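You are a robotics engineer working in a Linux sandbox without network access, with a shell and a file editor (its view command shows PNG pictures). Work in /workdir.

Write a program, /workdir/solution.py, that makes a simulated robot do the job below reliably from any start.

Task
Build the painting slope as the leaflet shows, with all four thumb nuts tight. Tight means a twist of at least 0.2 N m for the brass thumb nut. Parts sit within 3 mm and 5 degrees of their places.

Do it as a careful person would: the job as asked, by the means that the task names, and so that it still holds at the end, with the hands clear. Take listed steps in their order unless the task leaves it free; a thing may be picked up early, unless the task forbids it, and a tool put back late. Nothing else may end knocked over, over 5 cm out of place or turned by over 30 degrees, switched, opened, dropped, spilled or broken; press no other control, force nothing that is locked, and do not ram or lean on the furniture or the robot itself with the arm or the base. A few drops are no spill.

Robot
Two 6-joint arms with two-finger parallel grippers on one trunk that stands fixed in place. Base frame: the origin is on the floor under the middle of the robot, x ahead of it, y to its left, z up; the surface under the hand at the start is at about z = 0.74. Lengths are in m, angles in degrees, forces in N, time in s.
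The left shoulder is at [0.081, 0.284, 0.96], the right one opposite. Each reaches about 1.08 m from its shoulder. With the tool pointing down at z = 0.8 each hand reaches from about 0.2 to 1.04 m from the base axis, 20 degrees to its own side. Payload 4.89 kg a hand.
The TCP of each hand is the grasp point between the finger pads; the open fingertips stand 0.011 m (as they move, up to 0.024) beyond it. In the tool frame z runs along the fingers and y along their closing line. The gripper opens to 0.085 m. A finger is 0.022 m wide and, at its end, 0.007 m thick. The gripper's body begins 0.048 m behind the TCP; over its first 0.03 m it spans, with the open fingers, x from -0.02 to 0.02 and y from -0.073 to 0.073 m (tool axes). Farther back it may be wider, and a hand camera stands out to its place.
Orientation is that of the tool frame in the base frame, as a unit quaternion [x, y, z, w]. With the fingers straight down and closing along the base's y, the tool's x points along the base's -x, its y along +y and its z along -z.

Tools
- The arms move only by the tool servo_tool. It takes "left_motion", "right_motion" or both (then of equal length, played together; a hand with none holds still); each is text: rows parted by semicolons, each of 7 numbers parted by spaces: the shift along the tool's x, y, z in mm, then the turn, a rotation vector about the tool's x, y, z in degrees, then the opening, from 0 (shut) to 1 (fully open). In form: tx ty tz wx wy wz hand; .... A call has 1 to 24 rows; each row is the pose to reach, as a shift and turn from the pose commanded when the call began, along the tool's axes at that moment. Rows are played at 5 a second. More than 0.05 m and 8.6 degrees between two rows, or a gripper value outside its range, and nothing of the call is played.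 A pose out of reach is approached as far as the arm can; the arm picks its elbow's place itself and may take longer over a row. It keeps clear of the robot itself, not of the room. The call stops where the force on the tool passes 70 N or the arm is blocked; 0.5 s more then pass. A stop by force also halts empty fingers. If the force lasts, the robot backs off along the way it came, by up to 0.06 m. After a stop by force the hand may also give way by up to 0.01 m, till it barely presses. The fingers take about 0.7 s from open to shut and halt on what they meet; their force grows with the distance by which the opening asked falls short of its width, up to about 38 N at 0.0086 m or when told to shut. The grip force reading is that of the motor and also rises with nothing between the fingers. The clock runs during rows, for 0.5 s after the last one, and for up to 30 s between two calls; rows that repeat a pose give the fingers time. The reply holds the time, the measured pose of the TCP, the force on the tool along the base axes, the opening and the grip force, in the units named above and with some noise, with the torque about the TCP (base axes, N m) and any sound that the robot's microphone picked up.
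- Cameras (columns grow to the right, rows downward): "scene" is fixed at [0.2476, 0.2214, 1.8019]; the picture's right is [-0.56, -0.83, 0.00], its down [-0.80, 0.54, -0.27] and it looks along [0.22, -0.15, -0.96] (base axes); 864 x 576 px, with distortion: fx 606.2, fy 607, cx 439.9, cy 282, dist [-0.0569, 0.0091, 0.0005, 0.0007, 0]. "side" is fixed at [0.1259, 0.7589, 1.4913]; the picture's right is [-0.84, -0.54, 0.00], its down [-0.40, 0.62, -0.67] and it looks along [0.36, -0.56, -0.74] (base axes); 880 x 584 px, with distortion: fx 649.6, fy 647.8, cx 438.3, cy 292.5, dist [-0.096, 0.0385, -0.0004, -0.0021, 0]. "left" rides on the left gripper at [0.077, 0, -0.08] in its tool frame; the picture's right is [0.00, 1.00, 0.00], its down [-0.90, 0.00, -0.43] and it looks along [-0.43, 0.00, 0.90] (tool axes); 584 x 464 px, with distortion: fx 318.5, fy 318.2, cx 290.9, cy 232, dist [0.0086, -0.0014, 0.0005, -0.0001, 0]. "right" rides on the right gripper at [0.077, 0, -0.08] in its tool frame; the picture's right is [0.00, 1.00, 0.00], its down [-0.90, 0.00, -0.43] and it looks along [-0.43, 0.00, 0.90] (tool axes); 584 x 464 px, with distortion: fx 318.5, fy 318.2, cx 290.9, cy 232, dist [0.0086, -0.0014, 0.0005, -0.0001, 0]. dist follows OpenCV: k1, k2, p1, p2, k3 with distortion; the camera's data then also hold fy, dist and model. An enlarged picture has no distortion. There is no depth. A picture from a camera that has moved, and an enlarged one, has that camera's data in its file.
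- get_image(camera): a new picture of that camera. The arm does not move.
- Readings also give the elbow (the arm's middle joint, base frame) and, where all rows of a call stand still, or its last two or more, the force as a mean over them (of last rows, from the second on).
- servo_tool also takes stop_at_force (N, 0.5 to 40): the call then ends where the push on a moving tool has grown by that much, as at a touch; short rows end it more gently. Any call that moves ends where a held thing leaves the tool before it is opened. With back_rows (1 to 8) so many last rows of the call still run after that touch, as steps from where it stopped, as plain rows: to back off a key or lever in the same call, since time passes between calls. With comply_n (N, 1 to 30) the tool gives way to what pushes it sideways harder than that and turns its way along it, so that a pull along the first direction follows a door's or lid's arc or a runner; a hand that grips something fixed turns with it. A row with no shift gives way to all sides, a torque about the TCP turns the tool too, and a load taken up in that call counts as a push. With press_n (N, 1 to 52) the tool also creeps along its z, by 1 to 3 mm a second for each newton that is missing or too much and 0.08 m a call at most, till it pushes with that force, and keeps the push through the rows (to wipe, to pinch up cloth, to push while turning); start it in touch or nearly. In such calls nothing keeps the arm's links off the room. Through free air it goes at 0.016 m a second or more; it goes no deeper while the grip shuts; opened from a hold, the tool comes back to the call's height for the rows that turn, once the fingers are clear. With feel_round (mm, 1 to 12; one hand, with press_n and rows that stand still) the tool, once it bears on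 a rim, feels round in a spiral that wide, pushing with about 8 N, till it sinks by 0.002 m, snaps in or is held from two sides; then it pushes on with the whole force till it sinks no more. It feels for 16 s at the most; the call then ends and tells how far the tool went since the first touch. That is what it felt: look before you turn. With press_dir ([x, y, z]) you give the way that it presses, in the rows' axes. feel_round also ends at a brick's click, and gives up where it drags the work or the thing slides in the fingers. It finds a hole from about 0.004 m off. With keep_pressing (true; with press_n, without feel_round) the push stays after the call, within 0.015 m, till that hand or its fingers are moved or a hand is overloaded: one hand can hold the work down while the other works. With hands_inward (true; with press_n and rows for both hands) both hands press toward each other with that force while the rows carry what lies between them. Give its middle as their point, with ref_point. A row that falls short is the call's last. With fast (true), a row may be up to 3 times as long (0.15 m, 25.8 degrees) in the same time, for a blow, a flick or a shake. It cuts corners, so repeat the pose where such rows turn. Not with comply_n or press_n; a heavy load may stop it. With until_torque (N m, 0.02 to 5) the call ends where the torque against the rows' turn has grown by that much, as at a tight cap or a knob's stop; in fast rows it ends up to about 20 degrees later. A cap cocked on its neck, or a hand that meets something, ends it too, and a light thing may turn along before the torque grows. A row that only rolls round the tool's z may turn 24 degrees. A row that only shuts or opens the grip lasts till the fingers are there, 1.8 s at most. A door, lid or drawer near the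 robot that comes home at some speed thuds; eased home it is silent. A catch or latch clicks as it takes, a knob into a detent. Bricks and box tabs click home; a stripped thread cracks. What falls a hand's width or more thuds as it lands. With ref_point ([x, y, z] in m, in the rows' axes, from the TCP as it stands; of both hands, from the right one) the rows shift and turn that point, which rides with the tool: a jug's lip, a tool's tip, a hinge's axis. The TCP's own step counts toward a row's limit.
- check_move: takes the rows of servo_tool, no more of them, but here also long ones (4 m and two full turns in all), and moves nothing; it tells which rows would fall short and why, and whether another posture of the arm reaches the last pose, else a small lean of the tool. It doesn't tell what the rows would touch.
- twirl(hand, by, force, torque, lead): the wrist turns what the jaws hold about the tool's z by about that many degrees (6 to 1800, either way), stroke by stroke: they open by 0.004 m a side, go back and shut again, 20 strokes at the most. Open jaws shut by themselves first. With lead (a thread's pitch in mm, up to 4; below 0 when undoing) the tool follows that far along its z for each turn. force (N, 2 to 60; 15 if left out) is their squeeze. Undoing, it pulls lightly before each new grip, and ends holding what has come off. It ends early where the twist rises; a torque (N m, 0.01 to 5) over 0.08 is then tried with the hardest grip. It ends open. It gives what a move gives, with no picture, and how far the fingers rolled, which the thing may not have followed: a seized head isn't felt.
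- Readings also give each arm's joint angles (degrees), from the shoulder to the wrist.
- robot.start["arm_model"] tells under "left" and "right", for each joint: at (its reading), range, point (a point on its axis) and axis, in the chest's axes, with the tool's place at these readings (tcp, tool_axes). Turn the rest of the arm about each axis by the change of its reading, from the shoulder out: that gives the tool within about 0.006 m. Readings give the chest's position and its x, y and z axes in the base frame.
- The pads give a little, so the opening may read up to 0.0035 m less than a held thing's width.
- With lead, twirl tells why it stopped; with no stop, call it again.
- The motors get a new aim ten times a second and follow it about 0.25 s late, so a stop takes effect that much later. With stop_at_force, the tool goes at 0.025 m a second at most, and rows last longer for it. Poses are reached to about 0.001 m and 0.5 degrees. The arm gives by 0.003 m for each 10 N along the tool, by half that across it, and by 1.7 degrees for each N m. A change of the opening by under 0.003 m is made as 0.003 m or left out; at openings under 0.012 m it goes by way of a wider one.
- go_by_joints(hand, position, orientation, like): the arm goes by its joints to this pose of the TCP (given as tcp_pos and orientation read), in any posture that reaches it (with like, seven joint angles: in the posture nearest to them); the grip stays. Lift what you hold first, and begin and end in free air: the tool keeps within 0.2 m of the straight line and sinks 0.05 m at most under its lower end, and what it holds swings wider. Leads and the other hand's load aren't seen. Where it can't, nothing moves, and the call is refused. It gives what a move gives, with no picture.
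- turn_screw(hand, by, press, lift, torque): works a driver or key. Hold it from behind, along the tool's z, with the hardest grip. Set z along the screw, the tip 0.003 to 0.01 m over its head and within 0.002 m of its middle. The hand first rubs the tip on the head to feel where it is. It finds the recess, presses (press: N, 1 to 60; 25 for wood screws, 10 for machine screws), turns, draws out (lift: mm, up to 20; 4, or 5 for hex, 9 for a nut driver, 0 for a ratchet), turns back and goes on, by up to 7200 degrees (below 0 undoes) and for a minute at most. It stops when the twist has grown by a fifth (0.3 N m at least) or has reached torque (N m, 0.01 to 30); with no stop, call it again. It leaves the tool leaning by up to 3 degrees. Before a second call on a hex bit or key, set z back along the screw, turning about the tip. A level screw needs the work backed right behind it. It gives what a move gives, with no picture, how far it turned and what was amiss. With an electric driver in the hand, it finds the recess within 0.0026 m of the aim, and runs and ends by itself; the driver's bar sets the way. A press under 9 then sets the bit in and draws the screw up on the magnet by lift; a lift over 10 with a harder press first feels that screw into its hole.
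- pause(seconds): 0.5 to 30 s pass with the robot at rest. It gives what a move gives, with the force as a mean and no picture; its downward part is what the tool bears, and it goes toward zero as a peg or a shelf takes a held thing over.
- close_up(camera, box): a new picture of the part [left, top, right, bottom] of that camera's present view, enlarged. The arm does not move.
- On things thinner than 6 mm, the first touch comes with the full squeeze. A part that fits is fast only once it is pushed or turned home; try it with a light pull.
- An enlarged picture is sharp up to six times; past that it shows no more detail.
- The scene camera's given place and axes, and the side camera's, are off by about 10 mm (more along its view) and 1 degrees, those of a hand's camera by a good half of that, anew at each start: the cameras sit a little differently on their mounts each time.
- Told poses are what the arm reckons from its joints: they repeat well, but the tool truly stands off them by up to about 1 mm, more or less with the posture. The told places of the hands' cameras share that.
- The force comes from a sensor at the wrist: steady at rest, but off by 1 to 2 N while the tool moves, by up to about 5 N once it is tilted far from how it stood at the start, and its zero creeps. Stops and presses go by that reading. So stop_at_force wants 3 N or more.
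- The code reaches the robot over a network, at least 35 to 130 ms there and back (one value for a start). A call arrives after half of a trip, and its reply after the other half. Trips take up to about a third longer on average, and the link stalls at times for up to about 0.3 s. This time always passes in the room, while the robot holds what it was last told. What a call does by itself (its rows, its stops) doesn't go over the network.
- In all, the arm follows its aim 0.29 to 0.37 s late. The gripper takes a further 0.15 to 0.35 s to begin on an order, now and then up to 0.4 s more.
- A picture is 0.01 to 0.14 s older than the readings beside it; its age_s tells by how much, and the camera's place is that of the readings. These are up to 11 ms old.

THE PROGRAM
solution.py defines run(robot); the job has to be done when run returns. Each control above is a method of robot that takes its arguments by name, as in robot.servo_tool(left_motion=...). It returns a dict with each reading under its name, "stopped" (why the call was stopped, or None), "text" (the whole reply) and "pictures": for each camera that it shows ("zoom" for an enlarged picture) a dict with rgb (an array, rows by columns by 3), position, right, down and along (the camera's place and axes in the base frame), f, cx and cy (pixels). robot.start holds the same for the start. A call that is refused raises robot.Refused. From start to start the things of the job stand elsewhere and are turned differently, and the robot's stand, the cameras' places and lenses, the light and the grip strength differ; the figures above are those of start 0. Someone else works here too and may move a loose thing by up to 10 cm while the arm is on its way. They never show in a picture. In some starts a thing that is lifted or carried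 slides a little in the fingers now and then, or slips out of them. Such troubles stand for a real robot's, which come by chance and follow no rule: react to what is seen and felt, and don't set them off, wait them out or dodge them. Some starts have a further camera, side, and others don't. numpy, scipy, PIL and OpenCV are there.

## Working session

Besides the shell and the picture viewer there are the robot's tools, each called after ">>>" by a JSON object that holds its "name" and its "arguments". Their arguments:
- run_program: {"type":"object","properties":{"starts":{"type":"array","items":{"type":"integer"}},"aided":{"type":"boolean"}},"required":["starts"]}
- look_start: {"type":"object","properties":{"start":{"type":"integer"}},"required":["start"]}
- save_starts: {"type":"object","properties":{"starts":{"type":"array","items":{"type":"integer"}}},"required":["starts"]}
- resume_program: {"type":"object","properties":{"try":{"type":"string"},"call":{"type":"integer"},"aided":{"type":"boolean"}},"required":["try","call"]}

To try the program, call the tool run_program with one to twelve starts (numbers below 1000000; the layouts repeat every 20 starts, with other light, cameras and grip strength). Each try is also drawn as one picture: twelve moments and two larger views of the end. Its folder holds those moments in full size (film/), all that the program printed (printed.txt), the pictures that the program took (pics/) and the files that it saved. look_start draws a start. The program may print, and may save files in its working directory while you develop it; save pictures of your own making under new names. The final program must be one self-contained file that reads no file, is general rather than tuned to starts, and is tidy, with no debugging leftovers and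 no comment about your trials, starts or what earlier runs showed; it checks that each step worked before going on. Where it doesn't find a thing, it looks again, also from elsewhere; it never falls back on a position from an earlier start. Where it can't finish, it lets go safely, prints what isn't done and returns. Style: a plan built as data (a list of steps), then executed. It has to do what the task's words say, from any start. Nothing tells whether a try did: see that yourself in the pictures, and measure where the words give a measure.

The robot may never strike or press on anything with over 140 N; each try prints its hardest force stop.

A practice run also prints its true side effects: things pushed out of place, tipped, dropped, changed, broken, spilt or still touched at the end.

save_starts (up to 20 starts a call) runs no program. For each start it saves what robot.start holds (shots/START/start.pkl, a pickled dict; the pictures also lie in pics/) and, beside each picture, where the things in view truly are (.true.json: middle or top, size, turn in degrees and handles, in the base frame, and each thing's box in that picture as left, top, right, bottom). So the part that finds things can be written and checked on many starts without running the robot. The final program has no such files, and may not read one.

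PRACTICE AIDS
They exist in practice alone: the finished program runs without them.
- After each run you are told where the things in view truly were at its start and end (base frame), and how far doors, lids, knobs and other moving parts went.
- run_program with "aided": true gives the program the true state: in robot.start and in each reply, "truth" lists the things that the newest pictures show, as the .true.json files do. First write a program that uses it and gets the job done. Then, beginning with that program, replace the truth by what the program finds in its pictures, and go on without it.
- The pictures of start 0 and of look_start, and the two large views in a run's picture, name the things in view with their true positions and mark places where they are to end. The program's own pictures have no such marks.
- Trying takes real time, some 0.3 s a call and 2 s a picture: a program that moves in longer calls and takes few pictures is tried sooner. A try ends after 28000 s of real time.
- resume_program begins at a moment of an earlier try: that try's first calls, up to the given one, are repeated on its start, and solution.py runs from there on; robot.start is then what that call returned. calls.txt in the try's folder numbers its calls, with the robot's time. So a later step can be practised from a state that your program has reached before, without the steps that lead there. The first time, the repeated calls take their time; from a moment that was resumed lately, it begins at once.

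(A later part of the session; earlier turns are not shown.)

```bash
cd /workdir && cat src/b_vision.py
```

```text
from a_geometry import *  # build: drop


# ---------------------------------------------------------------- pictures and edge fitting

@dataclass(eq=False)
class Thing:
    shape: Shape
    pose: np.ndarray
    doubted: int = 0         # how often a close look has shown it to be of no use

    @property
    def middle(self):
        return apply(self.pose, self.shape.middle)

    @property
    def surface(self):
        return apply(self.pose, self.shape.surface)

    def clearance(self, points):
        return self.shape.clearance(apply(inv(self.pose), points))


def distance(a, b, far=40.0):
    """How near two things come to each other, up to far."""
    least = far
    surfaces = a.surface, b.surface
    for points, other, box in ((surfaces[0], b, surfaces[1]), (surfaces[1], a, surfaces[0])):
        near = points[((points > box.min(axis=0) - far) & (points < box.max(axis=0) + far)).all(axis=1)]
        if len(near):
            least = min(least, other.clearance(near).min())
    return least


class Camera:
    """A camera, with the correction from the pose that it is told to have to its true one."""

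    def __init__(self, name):
        self.name, self.mount = name, np.eye(4)


class View:
    """One picture. gripper is the hand that carried the camera, if any."""

    def __init__(self, camera, picture, gripper=None):
        self.camera, self.gripper = camera, gripper
        self.rgb = picture["rgb"]
        self.smooth = cv2.GaussianBlur(self.rgb.astype(np.float32), (0, 0), 0.7)
        self.size = np.array(self.rgb.shape[1::-1])
        self.focal = np.array([picture["f"], picture.get("fy", picture["f"])])
        self.centre = np.array([picture["cx"], picture["cy"]]) - 0.5
        self.lens = np.array(picture.get("dist", np.zeros(5)), float)
        axes = Rotation.from_matrix(np.c_[picture["right"], picture["down"], picture["along"]])
        self.told = pose(axes.as_matrix(), np.array(picture["position"]) * 1000)

    @property
    def pose(self):
        return self.told @ self.camera.mount

    def project(self, points):
        local = apply(inv(self.pose), points)
        x, y = np.clip(local[:, :2] / np.maximum(local[:, 2:], 1e-3), -1.5, 1.5).T
        k1, k2, p1, p2, k3 = self.lens
        r = x * x + y * y
        swell = 1 + r * (k1 + r * (k2 + r * k3))
        return np.c_[x * swell + 2 * p1 * x * y + p2 * (r + 2 * x * x),
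                     y * swell + p1 * (r + 2 * y * y) + 2 * p2 * x * y] * self.focal + self.centre

    def inside(self, pixels, border=3):
        return ((pixels > border) & (pixels < self.size - 1 - border)).all(axis=-1)

    def colours(self, pixels):
        pixels = pixels.astype(np.float32)
        return cv2.remap(self.smooth, pixels[..., 0], pixels[..., 1], cv2.INTER_LINEAR,
                         borderMode=cv2.BORDER_REPLICATE)

    def sees(self, points, blockers):
        """Which points are in the picture with neither the fingers nor a blocker before them."""
        seen = self.inside(self.project(points))
        eye = self.pose[:3, 3]
        hiders = [(thing, -0.15) for thing in blockers] + ([(self.gripper, 1.2)] if self.gripper else [])
        for thing, grow in hiders:
            if seen.any():
                back = inv(thing.pose)
                seen[seen] = ~thing.shape.hides(apply(back, eye), apply(back, points[seen]), grow)
        return seen


@dataclass
class Edges:
    """What pictures show across a thing's edges, one row for each point on them."""
    offsets: np.ndarray      # pixels from the expected edge to the best few edges found
    strengths: np.ndarray    # how sharp those are, 0 to 1
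    slopes: np.ndarray       # pixels for each unit of twist of the thing, then of the camera's mount
    noise: np.ndarray        # pixels by which a true edge may be off
    scales: np.ndarray       # pixels for each mm
    marks: np.ndarray        # whether the point is on a hole, slot or peg
    points: np.ndarray
    index: np.ndarray


def merged(points, tangents, pixels, along, scales):
    """Which edge points run so close beside a nearer edge that the picture shows only that one."""
    a, b = cKDTree(pixels).query_pairs(4 + 3.5 * scales.max(), output_type="ndarray").T
    step = pixels[b] - pixels[a]
    close = ((abs(step[:, 0] * along[a, 1] - step[:, 1] * along[a, 0]) < 4)
             & (abs((tangents[a] * tangents[b]).sum(axis=1)) > 0.999)
             & (norm(np.cross(points[b] - points[a], tangents[a]), axis=1) > 7))
    return np.isin(np.arange(len(points)), np.where(scales[a] < scales[b], a, b)[close])


def find_edges(thing, view, blockers, reach):
    """Searches the picture up to reach (mm) to both sides of each visible edge of the thing."""
    eye = view.pose[:3, 3]
    local, tangents, marks = thing.shape.edges_from(apply(inv(thing.pose), eye))
    points = apply(thing.pose, local)
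    pixels = view.project(points)
    along = view.project(apply(thing.pose, local + 0.1 * tangents)) - pixels
    scales = view.focal[0] / norm(points - eye, axis=1)
    keep = view.sees(points, [thing, *blockers]) & (norm(along, axis=1) > 0.025 * scales)
    if not keep.any():
        return None
    along = unit(along)
    keep[keep] = ~merged(local[keep], tangents[keep], pixels[keep], along[keep], scales[keep])
    local, points, pixels, along, scales, marks = (a[keep] for a in (local, points, pixels, along, scales, marks))
    across = np.c_[-along[:, 1], along[:, 0]]
    limits = np.clip(reach * scales, 1.5, 40)
    steps = np.arange(-np.ceil(limits.max()) - 1, np.ceil(limits.max()) + 1.1, 0.5)
    line = pixels[:, None] + across[:, None] * steps[:, None]
    sideways = (along * np.clip(0.6 * scales, 0.5, 2.5)[:, None])[:, None]
    profile = sum(view.colours(line + k * sideways) for k in (-1, -0.5, 0, 0.5, 1)) / 5
    contrast = norm(profile[:, 2:] - profile[:, :-2], axis=2) * view.inside(line[:, 1:-1], 1)
    before, middle, after = contrast[:, :-2], contrast[:, 1:-1], contrast[:, 2:]
    places = steps[2:-2] + 0.25 * (before - after) / np.minimum(before - 2 * middle + after, -1e-6)
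    peaks = np.where((middle > before) & (middle >= after) & (abs(places) < limits[:, None]), middle, 0)
    best = np.argsort(-peaks, axis=1)[:, :4]
    peaks, offsets = np.take_along_axis(peaks, best, 1), np.take_along_axis(places, best, 1)
    strengths = np.clip((peaks - 2.5) / 9, 0, 1)
    gradient = np.stack([((view.project(points + 0.1 * axis) - pixels) * across).sum(axis=1) / 0.1
                         for axis in (X, Y, Z)], axis=1)
    slopes = []
    for holder, sign in ((thing.pose, 1), (view.pose, -1)):
        pull = sign * gradient @ holder[:3, :3]
        slopes += [pull, np.radians(np.cross(apply(inv(holder), points), pull))]
    return Edges(np.where(strengths > 0, offsets, 1e3), strengths, np.hstack(slopes),
                 np.hypot(0.35, 0.12 * scales), scales, marks, local, np.flatnonzero(keep))


def gather_edges(thing, views, blockers, reach):
    found = [edges for edges in (find_edges(thing, view, blockers, reach) for view in views) if edges]
    if found:
        return Edges(*(np.concatenate(column) for column in zip(*(vars(e).values() for e in found))))


def agreement(edges, twists, blur):
    """For each twist and point: how well a found edge agrees, and how far off that edge is."""
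    misses = edges.offsets - (twists @ edges.slopes.T)[..., None]
    width = np.hypot(edges.noise, blur * edges.scales)[:, None]
    fits = edges.strengths / (1 + (misses / (2 * width)) ** 2) ** 2
    best = fits.argmax(axis=-1)[..., None]
    return np.take_along_axis(fits, best, -1)[..., 0], np.take_along_axis(misses, best, -1)[..., 0]


def settle(edges, twist, so_far, spread, blurs):
    """Robust least squares for the twist, which with so_far should stay within spread of zero."""
    for blur in blurs:
        weights, misses = agreement(edges, twist, blur)
        weights = weights / (edges.noise ** 2 + (blur * edges.scales) ** 2) / 8
        information = edges.slopes.T @ (weights[:, None] * edges.slopes) + np.diag(spread ** -2.0)
        twist = twist + np.linalg.solve(information, edges.slopes.T @ (weights * misses)
                                        - (so_far + twist) / spread ** 2)
    return twist, information


@dataclass
class Fit:
    pose: np.ndarray
    score: float = 0.0       # the share of the visible edges that the pictures show
    marks: float = 0.0       # the same for holes, slots and pegs alone; 1 if none is in view
    count: int = 0
    doubt: np.ndarray = field(default_factory=lambda: np.full(6, 99.0))


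def fit(shape, guess, views, spread, blockers=(), mount_spread=None):
    """The pose near guess that fits the pictures; spread is the guess's error along its own axes.

    With mount_spread the mount of the views' camera is corrected as well.
    """
    thing, camera = Thing(shape, guess), views[0].camera
    first_mount = camera.mount
    spread = np.r_[spread, np.full(6, 1e-6) if mount_spread is None else mount_spread].astype(float)
    reach, random = None, np.random.default_rng(0)
    for final in (False, False, False, True):
        if reach is None:
            lever = np.radians(norm(shape.corners, axis=1).max())
            reach = 2.0 * norm(np.r_[spread[:3], spread[6:9]], np.inf) + 1.5 * lever * spread[5] + 0.5
            edges = gather_edges(thing, views, blockers, reach)
            if edges is None:
                return Fit(guess)
            few = Edges(*(column[::1 + len(column) // 250] for column in vars(edges).values()))
            draws = np.r_[np.zeros((1, 12)), random.normal(size=(600, 12)) * spread]
            draws = draws[np.argsort(-agreement(few, draws, reach / 10)[0].sum(axis=1))[:8]]
            blurs = np.repeat(np.geomspace(reach / 8, 0.1, 5), 2)
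            draws = np.array([settle(few, draw, np.zeros(12), spread, blurs)[0] for draw in draws])
            merit = agreement(few, draws, 0.1)[0].mean(axis=1) - 0.004 * ((draws / spread) ** 2).sum(axis=1)
            twist = draws[merit.argmax()]
        else:
            edges = gather_edges(thing, views, blockers, 1.5)
            if edges is None:
                return Fit(guess)
            so_far = np.r_[to_twist(inv(guess) @ thing.pose), to_twist(inv(first_mount) @ camera.mount)]
            twist, information = settle(edges, np.zeros(12), so_far, spread,
                                        (0, 0, 0) if final else (0.3, 0.3, 0.15, 0.15, 0, 0))
        thing.pose = thing.pose @ from_twist(twist[:6])
        if mount_spread is not None:
            camera.mount = camera.mount @ from_twist(twist[6:])
    weights, misses = agreement(edges, twist, 0)
    shown = (weights > 0.03) / (1 + (misses / (2.2 * edges.noise)) ** 4)
    return Fit(thing.pose, shown.mean(), shown[edges.marks].mean() if edges.marks.any() else 1.0,
               len(shown), np.sqrt(np.diag(inv(information)))[:6])
```

```bash
cd /workdir && cat src/d_find.py
```

```text
from c_hand import *  # build: drop


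# ---------------------------------------------------------------- finding things

TABLE = 740.0
GRID_CORNER, GRID_STEP, GRID_SIZE = np.array([250, -600, TABLE]), np.array([2.5, 2.5, 4]), (320, 520, 32)
MATERIALS = ("beech", "walnut", "brass", "table", "paper")


def ramp(values, zero, one):
    return np.clip((values - zero) / (one - zero), 0, 1)


def materials(rgb):
    """How much each pixel looks like each of MATERIALS; colours are taken against the grey ones."""
    red, green, blue = np.moveaxis(np.log(rgb + 8), -1, 0)
    tones = np.dstack([red - green, green - blue, green]) - (-0.05, -0.05, 4.85)
    grey = (abs(tones) < (0.12, 0.15, 0.4)).all(axis=-1)
    red, yellow, light = np.moveaxis(tones - (np.median(tones[grey], axis=0) if grey.any() else 0), -1, 0)
    hue = red / np.sqrt(np.maximum(yellow, 0.02))
    golden = ramp(yellow, 0.13, 0.2) * ramp(red, -0.04, 0.01)
    return np.dstack([golden * ramp(hue, 0.6, 0.52) * ramp(light, -0.8, -0.45),
                      ramp(red, 0.05, 0.11) * ramp(hue, 0.5, 0.56),
                      golden * ramp(hue, 0.38, 0.31),
                      ramp(red - yellow, -0.1, -0.2) * ramp(red, 0, -0.05),
                      ramp(light, 0.05, 0.2) * ramp(red + yellow, 0.02, 0.08) * ramp(yellow, 0.2, 0.14)])


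def known_edges(view, things):
    """Where the top view shows edges of these things."""
    mask, eye = np.zeros(2 * np.array(GRID_SIZE[:2]), np.uint8), view.pose[:3, 3]
    for thing in things:
        points, tangents, _ = thing.shape.edges_from(apply(inv(thing.pose), eye))
        seen = view.sees(apply(thing.pose, points), things)
        rays = apply(thing.pose, points[seen, None] + tangents[seen, None] * [[-3], [3]]) - eye
        ends = (eye + rays * (TABLE - eye[2]) / rays[..., 2:] - GRID_CORNER) * 2 / GRID_STEP
        cv2.polylines(mask, ends[..., 1::-1].round().astype(np.int32), False, 1, 3)
    return mask


def top_view(view, known):
    """The picture laid on the table's plane at twice the grid's fineness: weight, new edges, materials."""
    cells = np.moveaxis(np.mgrid[:2 * GRID_SIZE[0], :2 * GRID_SIZE[1], :1][..., 0], 0, -1)
    points = GRID_CORNER + cells * GRID_STEP / 2
    pixels = view.project(points.reshape(-1, 3)).reshape(*points.shape[:2], 2).astype(np.float32)
    seen = view.sees(points[::4, ::4].reshape(-1, 3), []).reshape(points[::4, ::4].shape[:2])
    seen = cv2.erode(np.kron(seen, np.ones((4, 4), np.float32)), np.ones((9, 9)))
    stuff = cv2.remap(materials(view.smooth).astype(np.float32), pixels, None, cv2.INTER_LINEAR)
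    tones = np.dstack([np.log(view.colours(pixels) + 20), 0.3 * stuff[..., MATERIALS.index("table")]])
    slope = (np.gradient(tones, axis=0) + 1j * np.gradient(tones, axis=1)) ** 2
    edge = -slope.sum(axis=-1) / (abs(slope).sum(axis=-1) + 0.06 ** 2) * (1 - known_edges(view, known))
    layers = np.dstack([np.ones_like(seen), edge.real, edge.imag, stuff]).astype(np.float32)
    return cv2.GaussianBlur(layers * seen[..., None], (0, 0), 1.0)


class Pattern:
    """What shows from above of a shape that rests in one way: level edges, and points inside it."""

    def __init__(self, shape, material, roll=0, highest=105, steepest=40):
        self.shape, self.material = shape, MATERIALS.index(material)
        self.highest, self.steepest = TABLE + highest, steepest
        turned = spin(X, roll) @ shift(*-shape.middle)
        self.rest = shift(z=-apply(turned, shape.corners)[:, 2].min()) @ turned
        eye = apply(inv(self.rest), (0, 0, 5000))
        points, tangents, _ = shape.edges_from(eye)
        shown = ~shape.hides(eye, points, grow=-0.02)
        points, tangents = apply(self.rest, points), tangents @ self.rest[:3, :3].T
        shown &= (abs(tangents[:, 2]) < 0.5) & (points[:, 2] < 110)
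        shown[shown] = [points[i, 2] > points[shown][near, 2].max() - 1 for i, near in zip(
            np.flatnonzero(shown), cKDTree(points[shown, :2]).query_ball_point(points[shown, :2], 1))]
        some = np.random.default_rng(0).permutation(np.flatnonzero(shown))[:80]
        self.points, self.directions = points[some], (unit(tangents[some, :2]) @ (1, 1j)) ** 2
        inner = apply(self.rest, shape.inner)
        self.inner = inner[inner[:, 2] < 110][:40]


class Survey:
    """Overview pictures, stacked into a grid: at its true height a thing shows alike in all of them."""

    def __init__(self, views, known=(), seed=0):
        self.views, self.random = views, np.random.default_rng(seed)
        self.edges = np.zeros(GRID_SIZE, np.complex64)
        self.stuff = np.zeros((*GRID_SIZE, len(MATERIALS)), np.uint8)
        tops = [top_view(view, known) for view in views]
        for level in range(GRID_SIZE[2]):
            total = 0
            for view, top in zip(views, tops):
                x, y, z = (view.pose[:3, 3] - GRID_CORNER) / GRID_STEP
                scale = z / (z - level)
                warp = 2 * np.array([[scale, 0, y * (1 - scale)], [0, scale, x * (1 - scale)]])
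                total = total + cv2.warpAffine(top, warp, GRID_SIZE[1::-1],
                                               flags=cv2.INTER_LINEAR | cv2.WARP_INVERSE_MAP)
            mean = total / np.maximum(total[..., :1], 1)
            self.edges[:, :, level] = mean[..., 1] + 1j * mean[..., 2]
            self.stuff[1:-1, 1:-1, level] = 255 * np.clip(mean[1:-1, 1:-1, 3:], 0, 1)

    @staticmethod
    def moved(points, places):
        """The x, y and z of the points at each place; a place is x, y, z, heading and rise."""
        x, y, z, turn, rise = places.T[..., None].astype(np.float32)
        along, across, up = np.moveaxis(points, -1, 0).astype(np.float32)
        raised = (along + 1j * up) * np.exp(1j * np.radians(rise))
        flat = (raised.real + 1j * across) * np.exp(1j * np.radians(turn))
        return x + flat.real, y + flat.imag, z + raised.imag

    def cells(self, points, places):
        return tuple(np.clip(((values - corner) / step + 0.5).astype(np.int16), 0, size - 1) for values, corner, step, size
                     in zip(self.moved(points, places), GRID_CORNER.tolist(), GRID_STEP.tolist(), GRID_SIZE))

    def filled(self, points, material, places):
        return self.stuff[..., material][self.cells(points, places)].mean(axis=1) / 255

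    def score(self, pattern, places):
        expected = pattern.directions * np.exp(2j * np.radians(places[:, 3:4]))
        edges = (self.edges[self.cells(pattern.points, places)] * expected.conj()).real.mean(axis=1)
        usual = 1 - 0.15 * ramp(places[:, 2], TABLE + 10, TABLE + 20) - 0.1 * ramp(abs(places[:, 4]), 0, 4)
        return self.filled(pattern.inner, pattern.material, places) * (edges + 0.1) * usual

    def draws(self, pattern, count=150000):
        """Random places at which an edge of the pattern lies on an edge in the grid."""
        random = self.random
        strengths = np.maximum(abs(self.edges) - 0.15, 1e-6) ** 2 * (self.stuff[..., pattern.material] / 255 + 0.01)
        cells = np.unravel_index(random.choice(strengths.size, count, p=(strengths / strengths.sum()).ravel()), GRID_SIZE)
        which = random.integers(len(pattern.points), size=count)
        places = np.zeros((count, 5))
        places[:, 3] = np.angle(self.edges[cells] / pattern.directions[which], True) / 2 + random.choice((0, 180), count)
        places[::2, 4] = random.uniform(-pattern.steepest, pattern.steepest, count // 2)
        places[:, :3] = GRID_CORNER + np.transpose(cells) * GRID_STEP - np.hstack(self.moved(pattern.points[which, None], places))
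        lowest = places[:, 2] - abs(np.sin(np.radians(places[:, 4]))) * abs(pattern.points[:, 0]).max()
        places = places[(lowest > TABLE - 6) & (places[:, 2] < pattern.highest + 3)]
        return places[self.filled(random.choice(pattern.inner, (len(places), 6)), pattern.material, places) > 0.3]

    def search(self, pattern, count):
        """The places where the pattern fits best, by random draws that then climb."""
        random, places = self.random, self.draws(pattern)
        size = abs(pattern.points[:, :2]).max()
        for keep, rounds, step in ((400, 2, 6), (150, 4, 5), (60, 8, 4), (2 * count, 12, 3)):
            places = self.best(pattern, places, keep, 60 / step)
            for _ in range(rounds):
                moves = random.normal(size=(len(places), 20, 5)) * (size / 15, 1, 1, np.degrees(1 / size), 0.4)
                moves *= step * random.choice((0, 0, 0.3, 1), moves.shape)
                flat = (moves[..., :2] @ (1, 1j)) * np.exp(1j * np.radians(places[:, 3:4]))
                moves[..., 0], moves[..., 1], moves[:, 0] = flat.real, flat.imag, 0
                tries = places[:, None] + moves
                tries[..., 2] = np.clip(tries[..., 2], TABLE - 3, pattern.highest)
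                scores = self.score(pattern, tries.reshape(-1, 5)).reshape(len(places), 20)
                places = tries[np.arange(len(places)), scores.argmax(axis=1)]
        return self.best(pattern, places, count, 14)

    def best(self, pattern, places, count, apart_by):
        places = places[np.argsort(-self.score(pattern, places))][:20 * count]
        tree, taken, kept = cKDTree(places[:, :2]), np.zeros(len(places), bool), []
        for index, place in enumerate(places):
            if not taken[index] and len(kept) < count:
                kept.append(index)
                taken[tree.query_ball_point(place[:2], apart_by)] = True
        return places[kept]

    def carve(self, thing):
        """Takes a thing that has been found out of the grid."""
        cells = (thing.surface - GRID_CORNER) / GRID_STEP
        low, high = np.clip([cells.min(axis=0) - 2, cells.max(axis=0) + 3], 0, GRID_SIZE).astype(int)
        cells = np.mgrid[low[0]:high[0], low[1]:high[1], low[2]:high[2]].reshape(3, -1)
        inside = thing.clearance(GRID_CORNER + cells.T * GRID_STEP) < 2
        self.stuff[tuple(cells[:, inside])] = 0

    def favour(self, mat):
        """Lets the floor and the neighbouring table count for less than the mat's surroundings."""
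        cells = np.moveaxis(np.mgrid[:GRID_SIZE[0], :GRID_SIZE[1], :1], 0, -1)[:, :, 0]
        local = apply(inv(mat.pose), GRID_CORNER + cells * GRID_STEP)
        self.stuff[(local[..., 0] < -220) | (local[..., 1] < -540)] //= 2

    def clutter(self):
        """Points on low wooden things that have not been carved out, such as the parts' holders."""
        wood = self.stuff[:, :, 4, :2].max(axis=-1) > 215
        return GRID_CORNER + np.c_[np.argwhere(wood), np.full(wood.sum(), 4)] * GRID_STEP

    def sightings(self, patterns, count):
        """Rough things, the likeliest first; what is carved out meanwhile no longer counts."""
        found = [(pattern, place[None]) for pattern in patterns for place in self.search(pattern, count)]
        while found:
            scores = [self.score(*sighting)[0] for sighting in found]
            pattern, ((*position, turn, rise),) = found.pop(np.argmax(scores))
            if max(scores) > 0.08:
                yield Thing(pattern.shape, shift(*position) @ spin(Z, turn) @ spin(Y, -rise) @ pattern.rest)


LEAFLET_PATTERN = Pattern(LEAFLET, "paper", highest=3, steepest=0)
MAT_PATTERN = Pattern(MAT, "table", highest=3, steepest=0)
MAT_PATTERN.inner = MAT_PATTERN.points * (1.08, 1.04, 0)      # it is known by the bare table round it
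BASE_PATTERN = Pattern(BASE, "beech", highest=12, steepest=0)
FAMILIES = {                     # parts that look alike from afar, and the ways that they rest
    (CHEEK,): [Pattern(CHEEK, "beech", roll, highest=70) for roll in (0, 90, -90)],
    (SLAT,): [Pattern(SLAT, "beech", roll) for roll in (0, 90)],
    (TIE, RAIL, LEDGE): [Pattern(RAIL, "walnut"), Pattern(LEDGE, "walnut"),
                         *(Pattern(TIE, "walnut", roll) for roll in (0, 90))],
    (NUT,): [Pattern(NUT, "brass", roll, steepest=0) for roll in (0, 90)],
}
SURE, LIKELY = 0.7, 0.45         # merits of a fit


def family_of(shape):
    return next(family for family in FAMILIES if shape in family)


def postures(rough, shape, fine):
    """Turns in which a part may lie that was seen roughly; fine adds more that lean on something."""
    if shape is CHEEK:
        return [rough.pose, rough.pose @ spin(Z, 180)]
    if shape is NUT:
        leaning = [(turn, lean) for turn in range(0, 360, 60) for lean in (90, 35, 145)[:1 + 2 * fine]]
        leaning += [(turn, 90) for turn in range(30, 360, 60)] * fine
        return [spin(Z, turn) @ spin(X, lean) for turn, lean in [(0, 0), (0, 180)] + leaning]
    along = rough.pose[:3, 0]
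    level = frame(along, np.cross(along, np.cross(Z, along)))
    leans = (0, 15, -15, 30, -30, 45) if fine else (0, 25, -25)
    return [level @ spin(X, roll + lean) for lean in leans for roll in range(0, 360 if shape is TIE else 180, 90)]


def ground(mat, points, margin=0.0):
    """The height of the mat or the bare table under the points."""
    local = apply(inv(mat.pose), points)
    return np.where((abs(local[..., :2]) < MAT.corners.max(axis=0)[:2] + margin).all(axis=-1), TABLE + 9, TABLE)


def appraise(guess, views, blockers, mat):
    """The thing as the pictures show it, with a merit up to 1: less if it floats or lies inside another."""
    spread = {NUT: (2, 2, 2, 10, 10, 1), CHEEK: (3, 2, 3, 2, 1.5, 1)}.get(guess.shape, (2.5, 2, 2, 5, 1.5, 1))
    found = fit(guess.shape, guess.pose, views, spread, blockers)
    thing = Thing(guess.shape, found.pose)
    afloat = min(abs((thing.surface[:, 2] - ground(mat, thing.surface, -2)).min()), 12,
                 *(max(distance(thing, other), 0) for other in blockers))
    inside = sum((other.clearance(apply(thing.pose, thing.shape.inner)) < 0).mean() for other in blockers)
    merit = found.score * (0.8 + 0.2 * found.marks) - 0.015 * max(afloat - 2, 0) - 3 * max(inside - 0.04, 0)
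    if DEBUG: note('   ', guess.shape.name, angle(found.pose[:3, 2], Z), found.score, found.marks, found.count, afloat, inside, merit)  # build: drop
    return thing, merit


def recognise(rough, shapes, views, blockers, mat, fine=False):
    """Which of the shapes lies about where the rough thing does, and how; with its merit."""
    guesses = [rough] * (rough.shape in shapes)
    for turns in itertools.zip_longest(*(postures(rough, shape, fine) for shape in shapes)):
        for guess in (Thing(shape, turn) for shape, turn in zip(shapes, turns) if turn is not None):
            lift = rough.surface[:, 2].max() - guess.surface[:, 2].max()
            guesses.append(Thing(guess.shape, shift(*(rough.middle - guess.middle)[:2], lift) @ guess.pose))
    results = []
    for guess in guesses:
        results.append(appraise(guess, views, blockers, mat))
        if guess.shape is not NUT and results[-1][1] > 0.85:
            break
    return max(results, key=lambda result: result[1])


def best_views(thing, views, blockers, count=3):
    """The views that show the most of the thing."""
    def worth(view):
        return view.sees(thing.surface[::3], blockers).mean() / norm(view.pose[:3, 3] - thing.middle)
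    return sorted(views, key=worth)[-count:]


def find_parts(survey, wanted, blockers, mat):
    """The likeliest thing for each shape in wanted, as far as the survey shows any."""
    parts = []
    for family, patterns in FAMILIES.items():
        shapes = [shape for shape in wanted if shape in family]
        found = []
        for rough in itertools.islice(survey.sightings(patterns, len(shapes) + 8), len(shapes) + 6 if shapes else 0):
            others = [*blockers, *parts, *(thing for thing, _ in found)]
            thing, merit = recognise(rough, list(dict.fromkeys(shapes)), best_views(rough, survey.views, others), others, mat)
            if DEBUG: note('  cand', thing.shape.name, rough.middle, thing.middle, angle(thing.pose[:3, 2], Z), merit)  # build: drop
            if merit > LIKELY:
                survey.carve(thing)
                found.append((thing, merit))
            if sum(merit > SURE for _, merit in found) == len(shapes):
                break
        parts += [thing for thing, _ in sorted(found, key=lambda result: -result[1])[:len(shapes)]]
    return parts


def fit_mount(base, views):
    """Corrects how the views' camera sits on its hand, together with the base that they show."""
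    camera, tries = views[0].camera, []
    level = shift(*base.pose[:2, 3], TABLE + 27) @ spin(Z, heading(base.pose[:3, 0]))
    for start in np.r_[np.zeros((1, 3)), 6 * np.eye(3), -6 * np.eye(3)]:
        camera.mount = shift(*start)
        found = fit(BASE, level, views, (5, 5, 2, 0.7, 0.7, 1), mount_spread=(4, 4, 6, 0.5, 0.5, 0.5))
        found = fit(BASE, found.pose, views, (2, 2, 2, 0.5, 0.5, 0.5), mount_spread=(2, 2, 2, 0.3, 0.3, 0.3))
        tries.append((found, camera.mount))
        if found.score > 0.9:
            break
    found, camera.mount = max(tries, key=lambda result: result[0].score)
    return found


def find_fixture(survey, pattern, spread, blockers=()):
    """The base, the mat or the leaflet, its x axis away from the robot; with the fit's score."""
    found = []
    for rough in itertools.islice(survey.sightings([pattern], 8), 3):
        result = fit(rough.shape, rough.pose, survey.views, spread, blockers)
        found.append((result.score, Thing(rough.shape, result.pose)))
    score, thing = max(found, key=lambda pair: pair[0], default=(0, None))
    if thing and thing.pose[0, 0] < 0:
        thing.pose = thing.pose @ shift(*thing.shape.middle) @ spin(Z, 180) @ shift(*-thing.shape.middle)
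    return thing, score
DEBUG = 0  # build: drop
np.set_printoptions(precision=2, suppress=True, linewidth=170)  # build: drop
def note(*a): print(*(round(float(x), 2) if isinstance(x, (float, np.floating)) else x for x in a))  # build: drop
```

```bash
cd /workdir && cat src/e_plan.py
```

```text
from d_find import *  # build: drop


# ---------------------------------------------------------------- the plan

@dataclass(eq=False)
class Step:
    name: str
    shape: Shape
    seat: np.ndarray         # where the part ends, in the base's frame
    entry: float             # how far above its seat it first meets its counterpart,
    guided: float            # how far above it is surely led by that,
    lowest: float = -1.0     # and how far down the fingers take it


ACROSS = spin(Z, 90)
RAIL_TOPS = {-STUD_X: LOW_SEAT + 24, STUD_X: cheek_height(STUD_X) + 12}

PLAN = [
    *(Step(f"cheek {n}", CHEEK, shift(y=y), TENON_LENGTH, 8.5) for n, y in enumerate((SPAN, -SPAN), 1)),
    Step("tie bar", TIE, shift(NOTCH_X, 0, NOTCH_FLOOR) @ ACROSS, 30, 9),
    *(Step(f"slat {n}", SLAT, shift(x, 0, cheek_height(x)) @ spin(Y, -SLOPE) @ shift(z=4.5) @ ACROSS,
           PEG_LENGTH, 5.7, -1 if n == 1 else 4.3) for n, x in enumerate(PEG_XS[::-1], 1)),
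    Step("thin rail", RAIL, shift(STUD_X, 0, RAIL_TOPS[STUD_X] - 6) @ ACROSS, 24.5, 21),
    Step("thick ledge", LEDGE, shift(-STUD_X, 0, RAIL_TOPS[-STUD_X] - 12) @ ACROSS, 36.5, 33),
    *(Step(f"thumb nut {n}", NUT, shift(x, y, RAIL_TOPS[x] + 9), 12.5, 9.5, 5)
      for n, (x, y) in enumerate(itertools.product((-STUD_X, STUD_X), (-SPAN, SPAN)), 1)),
]
NUT_TORQUE, TIGHT_ENOUGH = 0.3, 0.23     # N m: what is asked for and what will do, both over 0.2


def assembly(steps):
    shape = base_shape()
    for step in steps:
        shape.add(step.shape, step.seat)
    return shape


# ---------------------------------------------------------------- ways to hold a part

@dataclass
class Hold:
    tool: np.ndarray         # in the part's frame
    width: float             # of the part between the fingers
    cost: float
    final: bool = False      # whether the part can be set in from it


GRIPS = {                        # from above: width, height of the fingertips, places along the part
    CHEEK: (14, 9, (20, 0, 40)), TIE: (10, -4, (-28, -10, -45, 10, 30)), NUT: (26, -4, (0,)),
    SLAT: (20, 0.5, (-10, -35, 15, 40)), RAIL: (24, 0.5, (-10, -35, 15, 40)), LEDGE: (24, 0, (-10, -35, 15, 40)),
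}
REGRASP_COST = 600


def final_holds(shape):
    width, tips, places = GRIPS[shape]
    for (rank, place), flip in itertools.product(enumerate(places), (0, 180) if shape is CHEEK else (0,)):
        yield Hold(shift(place, 0, tips + fingertip(width)) @ spin(Z, flip) @ DOWN, width, 100 * rank, True)


def side_holds(shape):
    """Holds across a long part from all round it, for one that lies on its side or leans."""
    places = PEG_XS[:4] - 2 if shape is CHEEK else (0, 25, -25, 50, -50, 72, -72, 106, -106)
    best_place = 0 if shape in (SLAT, RAIL) else 50       # the others need room for a second hand
    for place, face, slant in itertools.product(places, range(0, 360, 90), (0, 10, -10, 20, -20)):
        roll = spin(X, face + slant)
        section = apply(inv(roll), shape.surface[abs(shape.surface[:, 0] - place) < 11])
        (_, left, low), (_, right, high) = section.min(axis=0), section.max(axis=0)
        if right - left < 60:
            for rank, depth in enumerate(np.minimum(high - low, 16) * np.array([0.85, 0.7, 0.55])):
                tool = roll @ shift(place, (left + right) / 2, high - depth + fingertip(right - left))
                for flip in (0, 180):
                    yield Hold(tool @ spin(Z, flip) @ DOWN, right - left,
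                               REGRASP_COST + 2 * abs(abs(place) - best_place) + 15 * abs(slant) + 60 * rank)


def leaning_holds():
    """Holds across a nut's wheel at a slant to its axis, for one that is not upright."""
    for lean, aside, depth in itertools.product(range(-165, 180, 15), (0, 5, -5), (4, 1.5)):
        yield Hold(spin(Y, lean) @ shift(aside, 0, fingertip(26) - depth) @ DOWN, 26,
                   REGRASP_COST + 8 * abs(lean) + 8 * abs(aside) - 20 * depth)


@functools.cache
def holds(shape):
    spare = [Hold(turn @ hold.tool, hold.width, hold.cost) for hold in leaning_holds()
             for turn in symmetries(NUT)] if shape is NUT else list(side_holds(shape))
    return [Hold(turn @ hold.tool, hold.width, hold.cost, True)
            for hold in final_holds(shape) for turn in symmetries(shape)] + spare


def squared(shape, held, gap):
    """The pose in the tool frame to which the flat fingers have turned a part; None if the gap fits none."""
    def section(part):
        points = apply(part, shape.surface)
        return points[abs(points[:, 0]) < 11 + 10 * (shape is NUT)]

    normals = [unit(np.cross(held[:3, 2], np.cross(Y, held[:3, 2]))) if shape is NUT else held[:3, 1], held[:3, 2]]
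    if len(section(held)):
        pivot = section(held).mean(axis=0)
        for normal in sorted(normals, key=lambda normal: -abs(normal[1])):
            turn = pose(Rotation.align_vectors([Y], [normal * np.copysign(1, normal[1])])[0].as_matrix())
            part = shift(*pivot) @ turn @ shift(*-pivot) @ held
            sides = section(part)[:, 1]
            if -4.5 < gap - np.ptp(sides) < 2.5:
                return shift(y=-(sides.min() + sides.max()) / 2) @ part


def tilt(tool):
    return angle(tool[:3, 2], -Z)


def gripper(tool, gap):
    return Thing(hand_shape(round(gap)), tool)


def misfit(step, pose_in_base):
    """The twist from the step's seat to a part, leaving out turns that change nothing."""
    if step.shape is NUT:
        local = inv(step.seat) @ pose_in_base
        return np.r_[local[:3, 3], angle(local[:3, 2], Z), 0, 0]
    return min((to_twist(inv(step.seat) @ pose_in_base @ turn) for turn in symmetries(step.shape)),
               key=lambda twist: norm(twist[3:]))


# ---------------------------------------------------------------- the table

class Scene:
    """What is known of the things on the table. The work is the base with all that is built on it."""

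    def __init__(self):
        self.work = self.mat = self.leaflet = None
        self.done, self.loose = [], []
        self.clutter = np.zeros((0, 3))

    def things(self, but=None):
        return [thing for thing in (self.work, self.leaflet, *self.loose) if thing and thing is not but]

    def set_done(self, steps):
        self.done, self.work.shape = steps, assembly(steps)

    def to_do(self):
        return [step for step in PLAN if step not in self.done]

    def seat(self, step):
        return self.work.pose @ step.seat

    def seat_of(self, thing):
        return next((step for step in self.to_do() if self.at_seat(step, thing)), None)

    def misfit(self, step, part_pose):
        return misfit(step, inv(self.work.pose) @ part_pose)

    def height(self, movers):
        """How far the lowest of the movers is above the mat or the table."""
        points = np.concatenate([mover.surface for mover in movers])
        return (points[:, 2] - (ground(self.mat, points, 1) if self.mat else TABLE)).min()

    def clear(self, movers, margin, but=None, more=()):
        return all(distance(mover, thing) > margin for thing in (*self.things(but), *more) for mover in movers)

    def cluttered(self, mover, margin):
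        near = self.clutter[norm(self.clutter - mover.pose[:3, 3], axis=1) < 140]
        return len(near) > 0 and (mover.clearance(near) < margin).sum() > 2

    def in_the_way(self, thing, step):
        """Whether a loose thing lies where the step's part and the fingers have to pass."""
        part = [self.seat(step) @ shift(z=rise) for rise in range(0, 90, 8)]
        hold = next(final_holds(step.shape))
        movers = [Thing(step.shape, place) for place in part] + [gripper(part[1] @ hold.tool, hold.width + 8)]
        return any(distance(mover, thing) < 1.5 for mover in movers)

    def aloft(self, thing):
        return thing.surface[:, 2].max() > TABLE + 27 and distance(thing, self.work) < 3

    def buried(self, thing):
        """Whether another loose thing lies on this one."""
        lifted, lowered = (Thing(thing.shape, shift(z=rise) @ thing.pose) for rise in (5, -5))
        return any(distance(lifted, other) < min(distance(lowered, other) - 3, 0)
                   for other in self.loose if other is not thing)

    def at_seat(self, step, thing):
        """Whether the thing is the step's part and has begun to go in."""
        off = self.misfit(step, thing.pose) if thing.shape is step.shape else np.full(6, 99)
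        return norm(off[:2]) < 3 and off[2] < step.entry + 2 and norm(off[3:]) < 10

    def is_home(self, step, thing):
        off = self.misfit(step, thing.pose)
        highest = off[2] + (-2 if step.shape is NUT else SPAN * np.radians(abs(off[4])))
        return norm(off[:2]) < 2 and highest < 1.8 and norm(off[3:]) < (7 if step.shape is NUT else 4)

    def fit_seated(self, step, views):
        """Fits the step's part at its seat and at heights where it may be stuck."""
        others = [thing for thing in self.things() if not self.at_seat(step, thing)]
        best = Fit(self.seat(step))
        for rise in np.arange(0, step.entry + 3, 4):
            found = fit(step.shape, self.seat(step) @ shift(z=rise), views, (0.7, 0.7, 2, 1.5, 1.5, 0.5), others)
            best = found if found.score > best.score + 0.05 else best
            if best.score > 0.8:
                break
        return best

    def find_fixtures(self, survey):
        """Finds the work, the mat and the leaflet; returns whether the work is there."""
        self.leaflet = find_fixture(survey, LEAFLET_PATTERN, (10, 15, 1, 0.1, 0.1, 2))[0] or self.leaflet
        self.mat = find_fixture(survey, MAT_PATTERN, (2, 2, 2, 0.1, 0.1, 0.3))[0] or self.mat
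        base, score = find_fixture(survey, BASE_PATTERN, (3, 3, 4, 1, 1, 1))
        if not self.done:
            self.work = Thing(BASE, base.pose) if score > 0.3 else None
            return bool(self.work and self.mat)
        guesses = [self.work.pose] + ([base.pose, base.pose @ spin(Z, 180)] if base else [])
        found = max((fit(self.work.shape, guess, survey.views, (3, 3, 2, 0.5, 0.5, 1)) for guess in guesses),
                    key=lambda result: result.score)
        note("work found", found.score, to_twist(inv(self.work.pose) @ found.pose))  # build: drop
        if found.score > 0.4:
            self.work.pose = found.pose
        return found.score > 0.4

    def stays(self, step, views):
        """Whether a part that was set in is still home, as far as it can be seen."""
        blockers = [Thing(assembly(other for other in self.done if other is not step), self.work.pose), *self.loose]
        part = Thing(step.shape, self.seat(step))
        found = fit(step.shape, part.pose, best_views(part, views, blockers, 4), (0.5, 0.5, 0.5, 0.5, 0.3, 0.3), blockers)
        note("  stays", step.name, found.score, found.count)  # build: drop
        return found.score > 0.55 or found.count < 60

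    def find_loose(self, views, seed):
        """Finds the parts that are not built in: at their seats, where they were, or anywhere."""
        self.loose = [thing for thing in self.loose if not self.seat_of(thing)]
        for step in PLAN[:max(map(PLAN.index, self.done), default=-1) + 2]:
            if step not in self.done:
                found = self.fit_seated(step, best_views(Thing(step.shape, self.seat(step)), views, self.things(), 4))
                self.loose[:0] = [Thing(step.shape, found.pose)] * bool(found.score > 0.65)
        wanted = [step.shape for step in self.to_do()]
        for thing in list(self.loose):
            others = self.things(thing)
            found, merit = appraise(thing, best_views(thing, views, others), others, self.mat)
            if thing.shape in wanted and (self.seat_of(thing) or merit > SURE and not thing.doubted):
                wanted.remove(thing.shape)
                thing.pose = found.pose
            else:
                self.loose.remove(thing)
        survey = Survey(views, [self.mat, *self.things()], seed)
        survey.favour(self.mat)
        for thing in self.things():
            survey.carve(thing)
        self.loose += find_parts(survey, wanted, self.things(), self.mat)
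        self.clutter = survey.clutter()
        for thing in self.loose: note("  loose", thing.shape.name, thing.middle, angle(thing.pose[:3, 2], Z), heading(thing.pose[:3, 0]))  # build: drop

    def take_stock(self, views, seed):
        """Finds the loose parts, and takes back the steps whose parts have come off."""
        self.find_loose(views, seed)
        staying = [step for step in self.done if self.stays(step, views)]
        if staying != self.done:
            self.set_done(staying)
            self.find_loose(views, seed)
```

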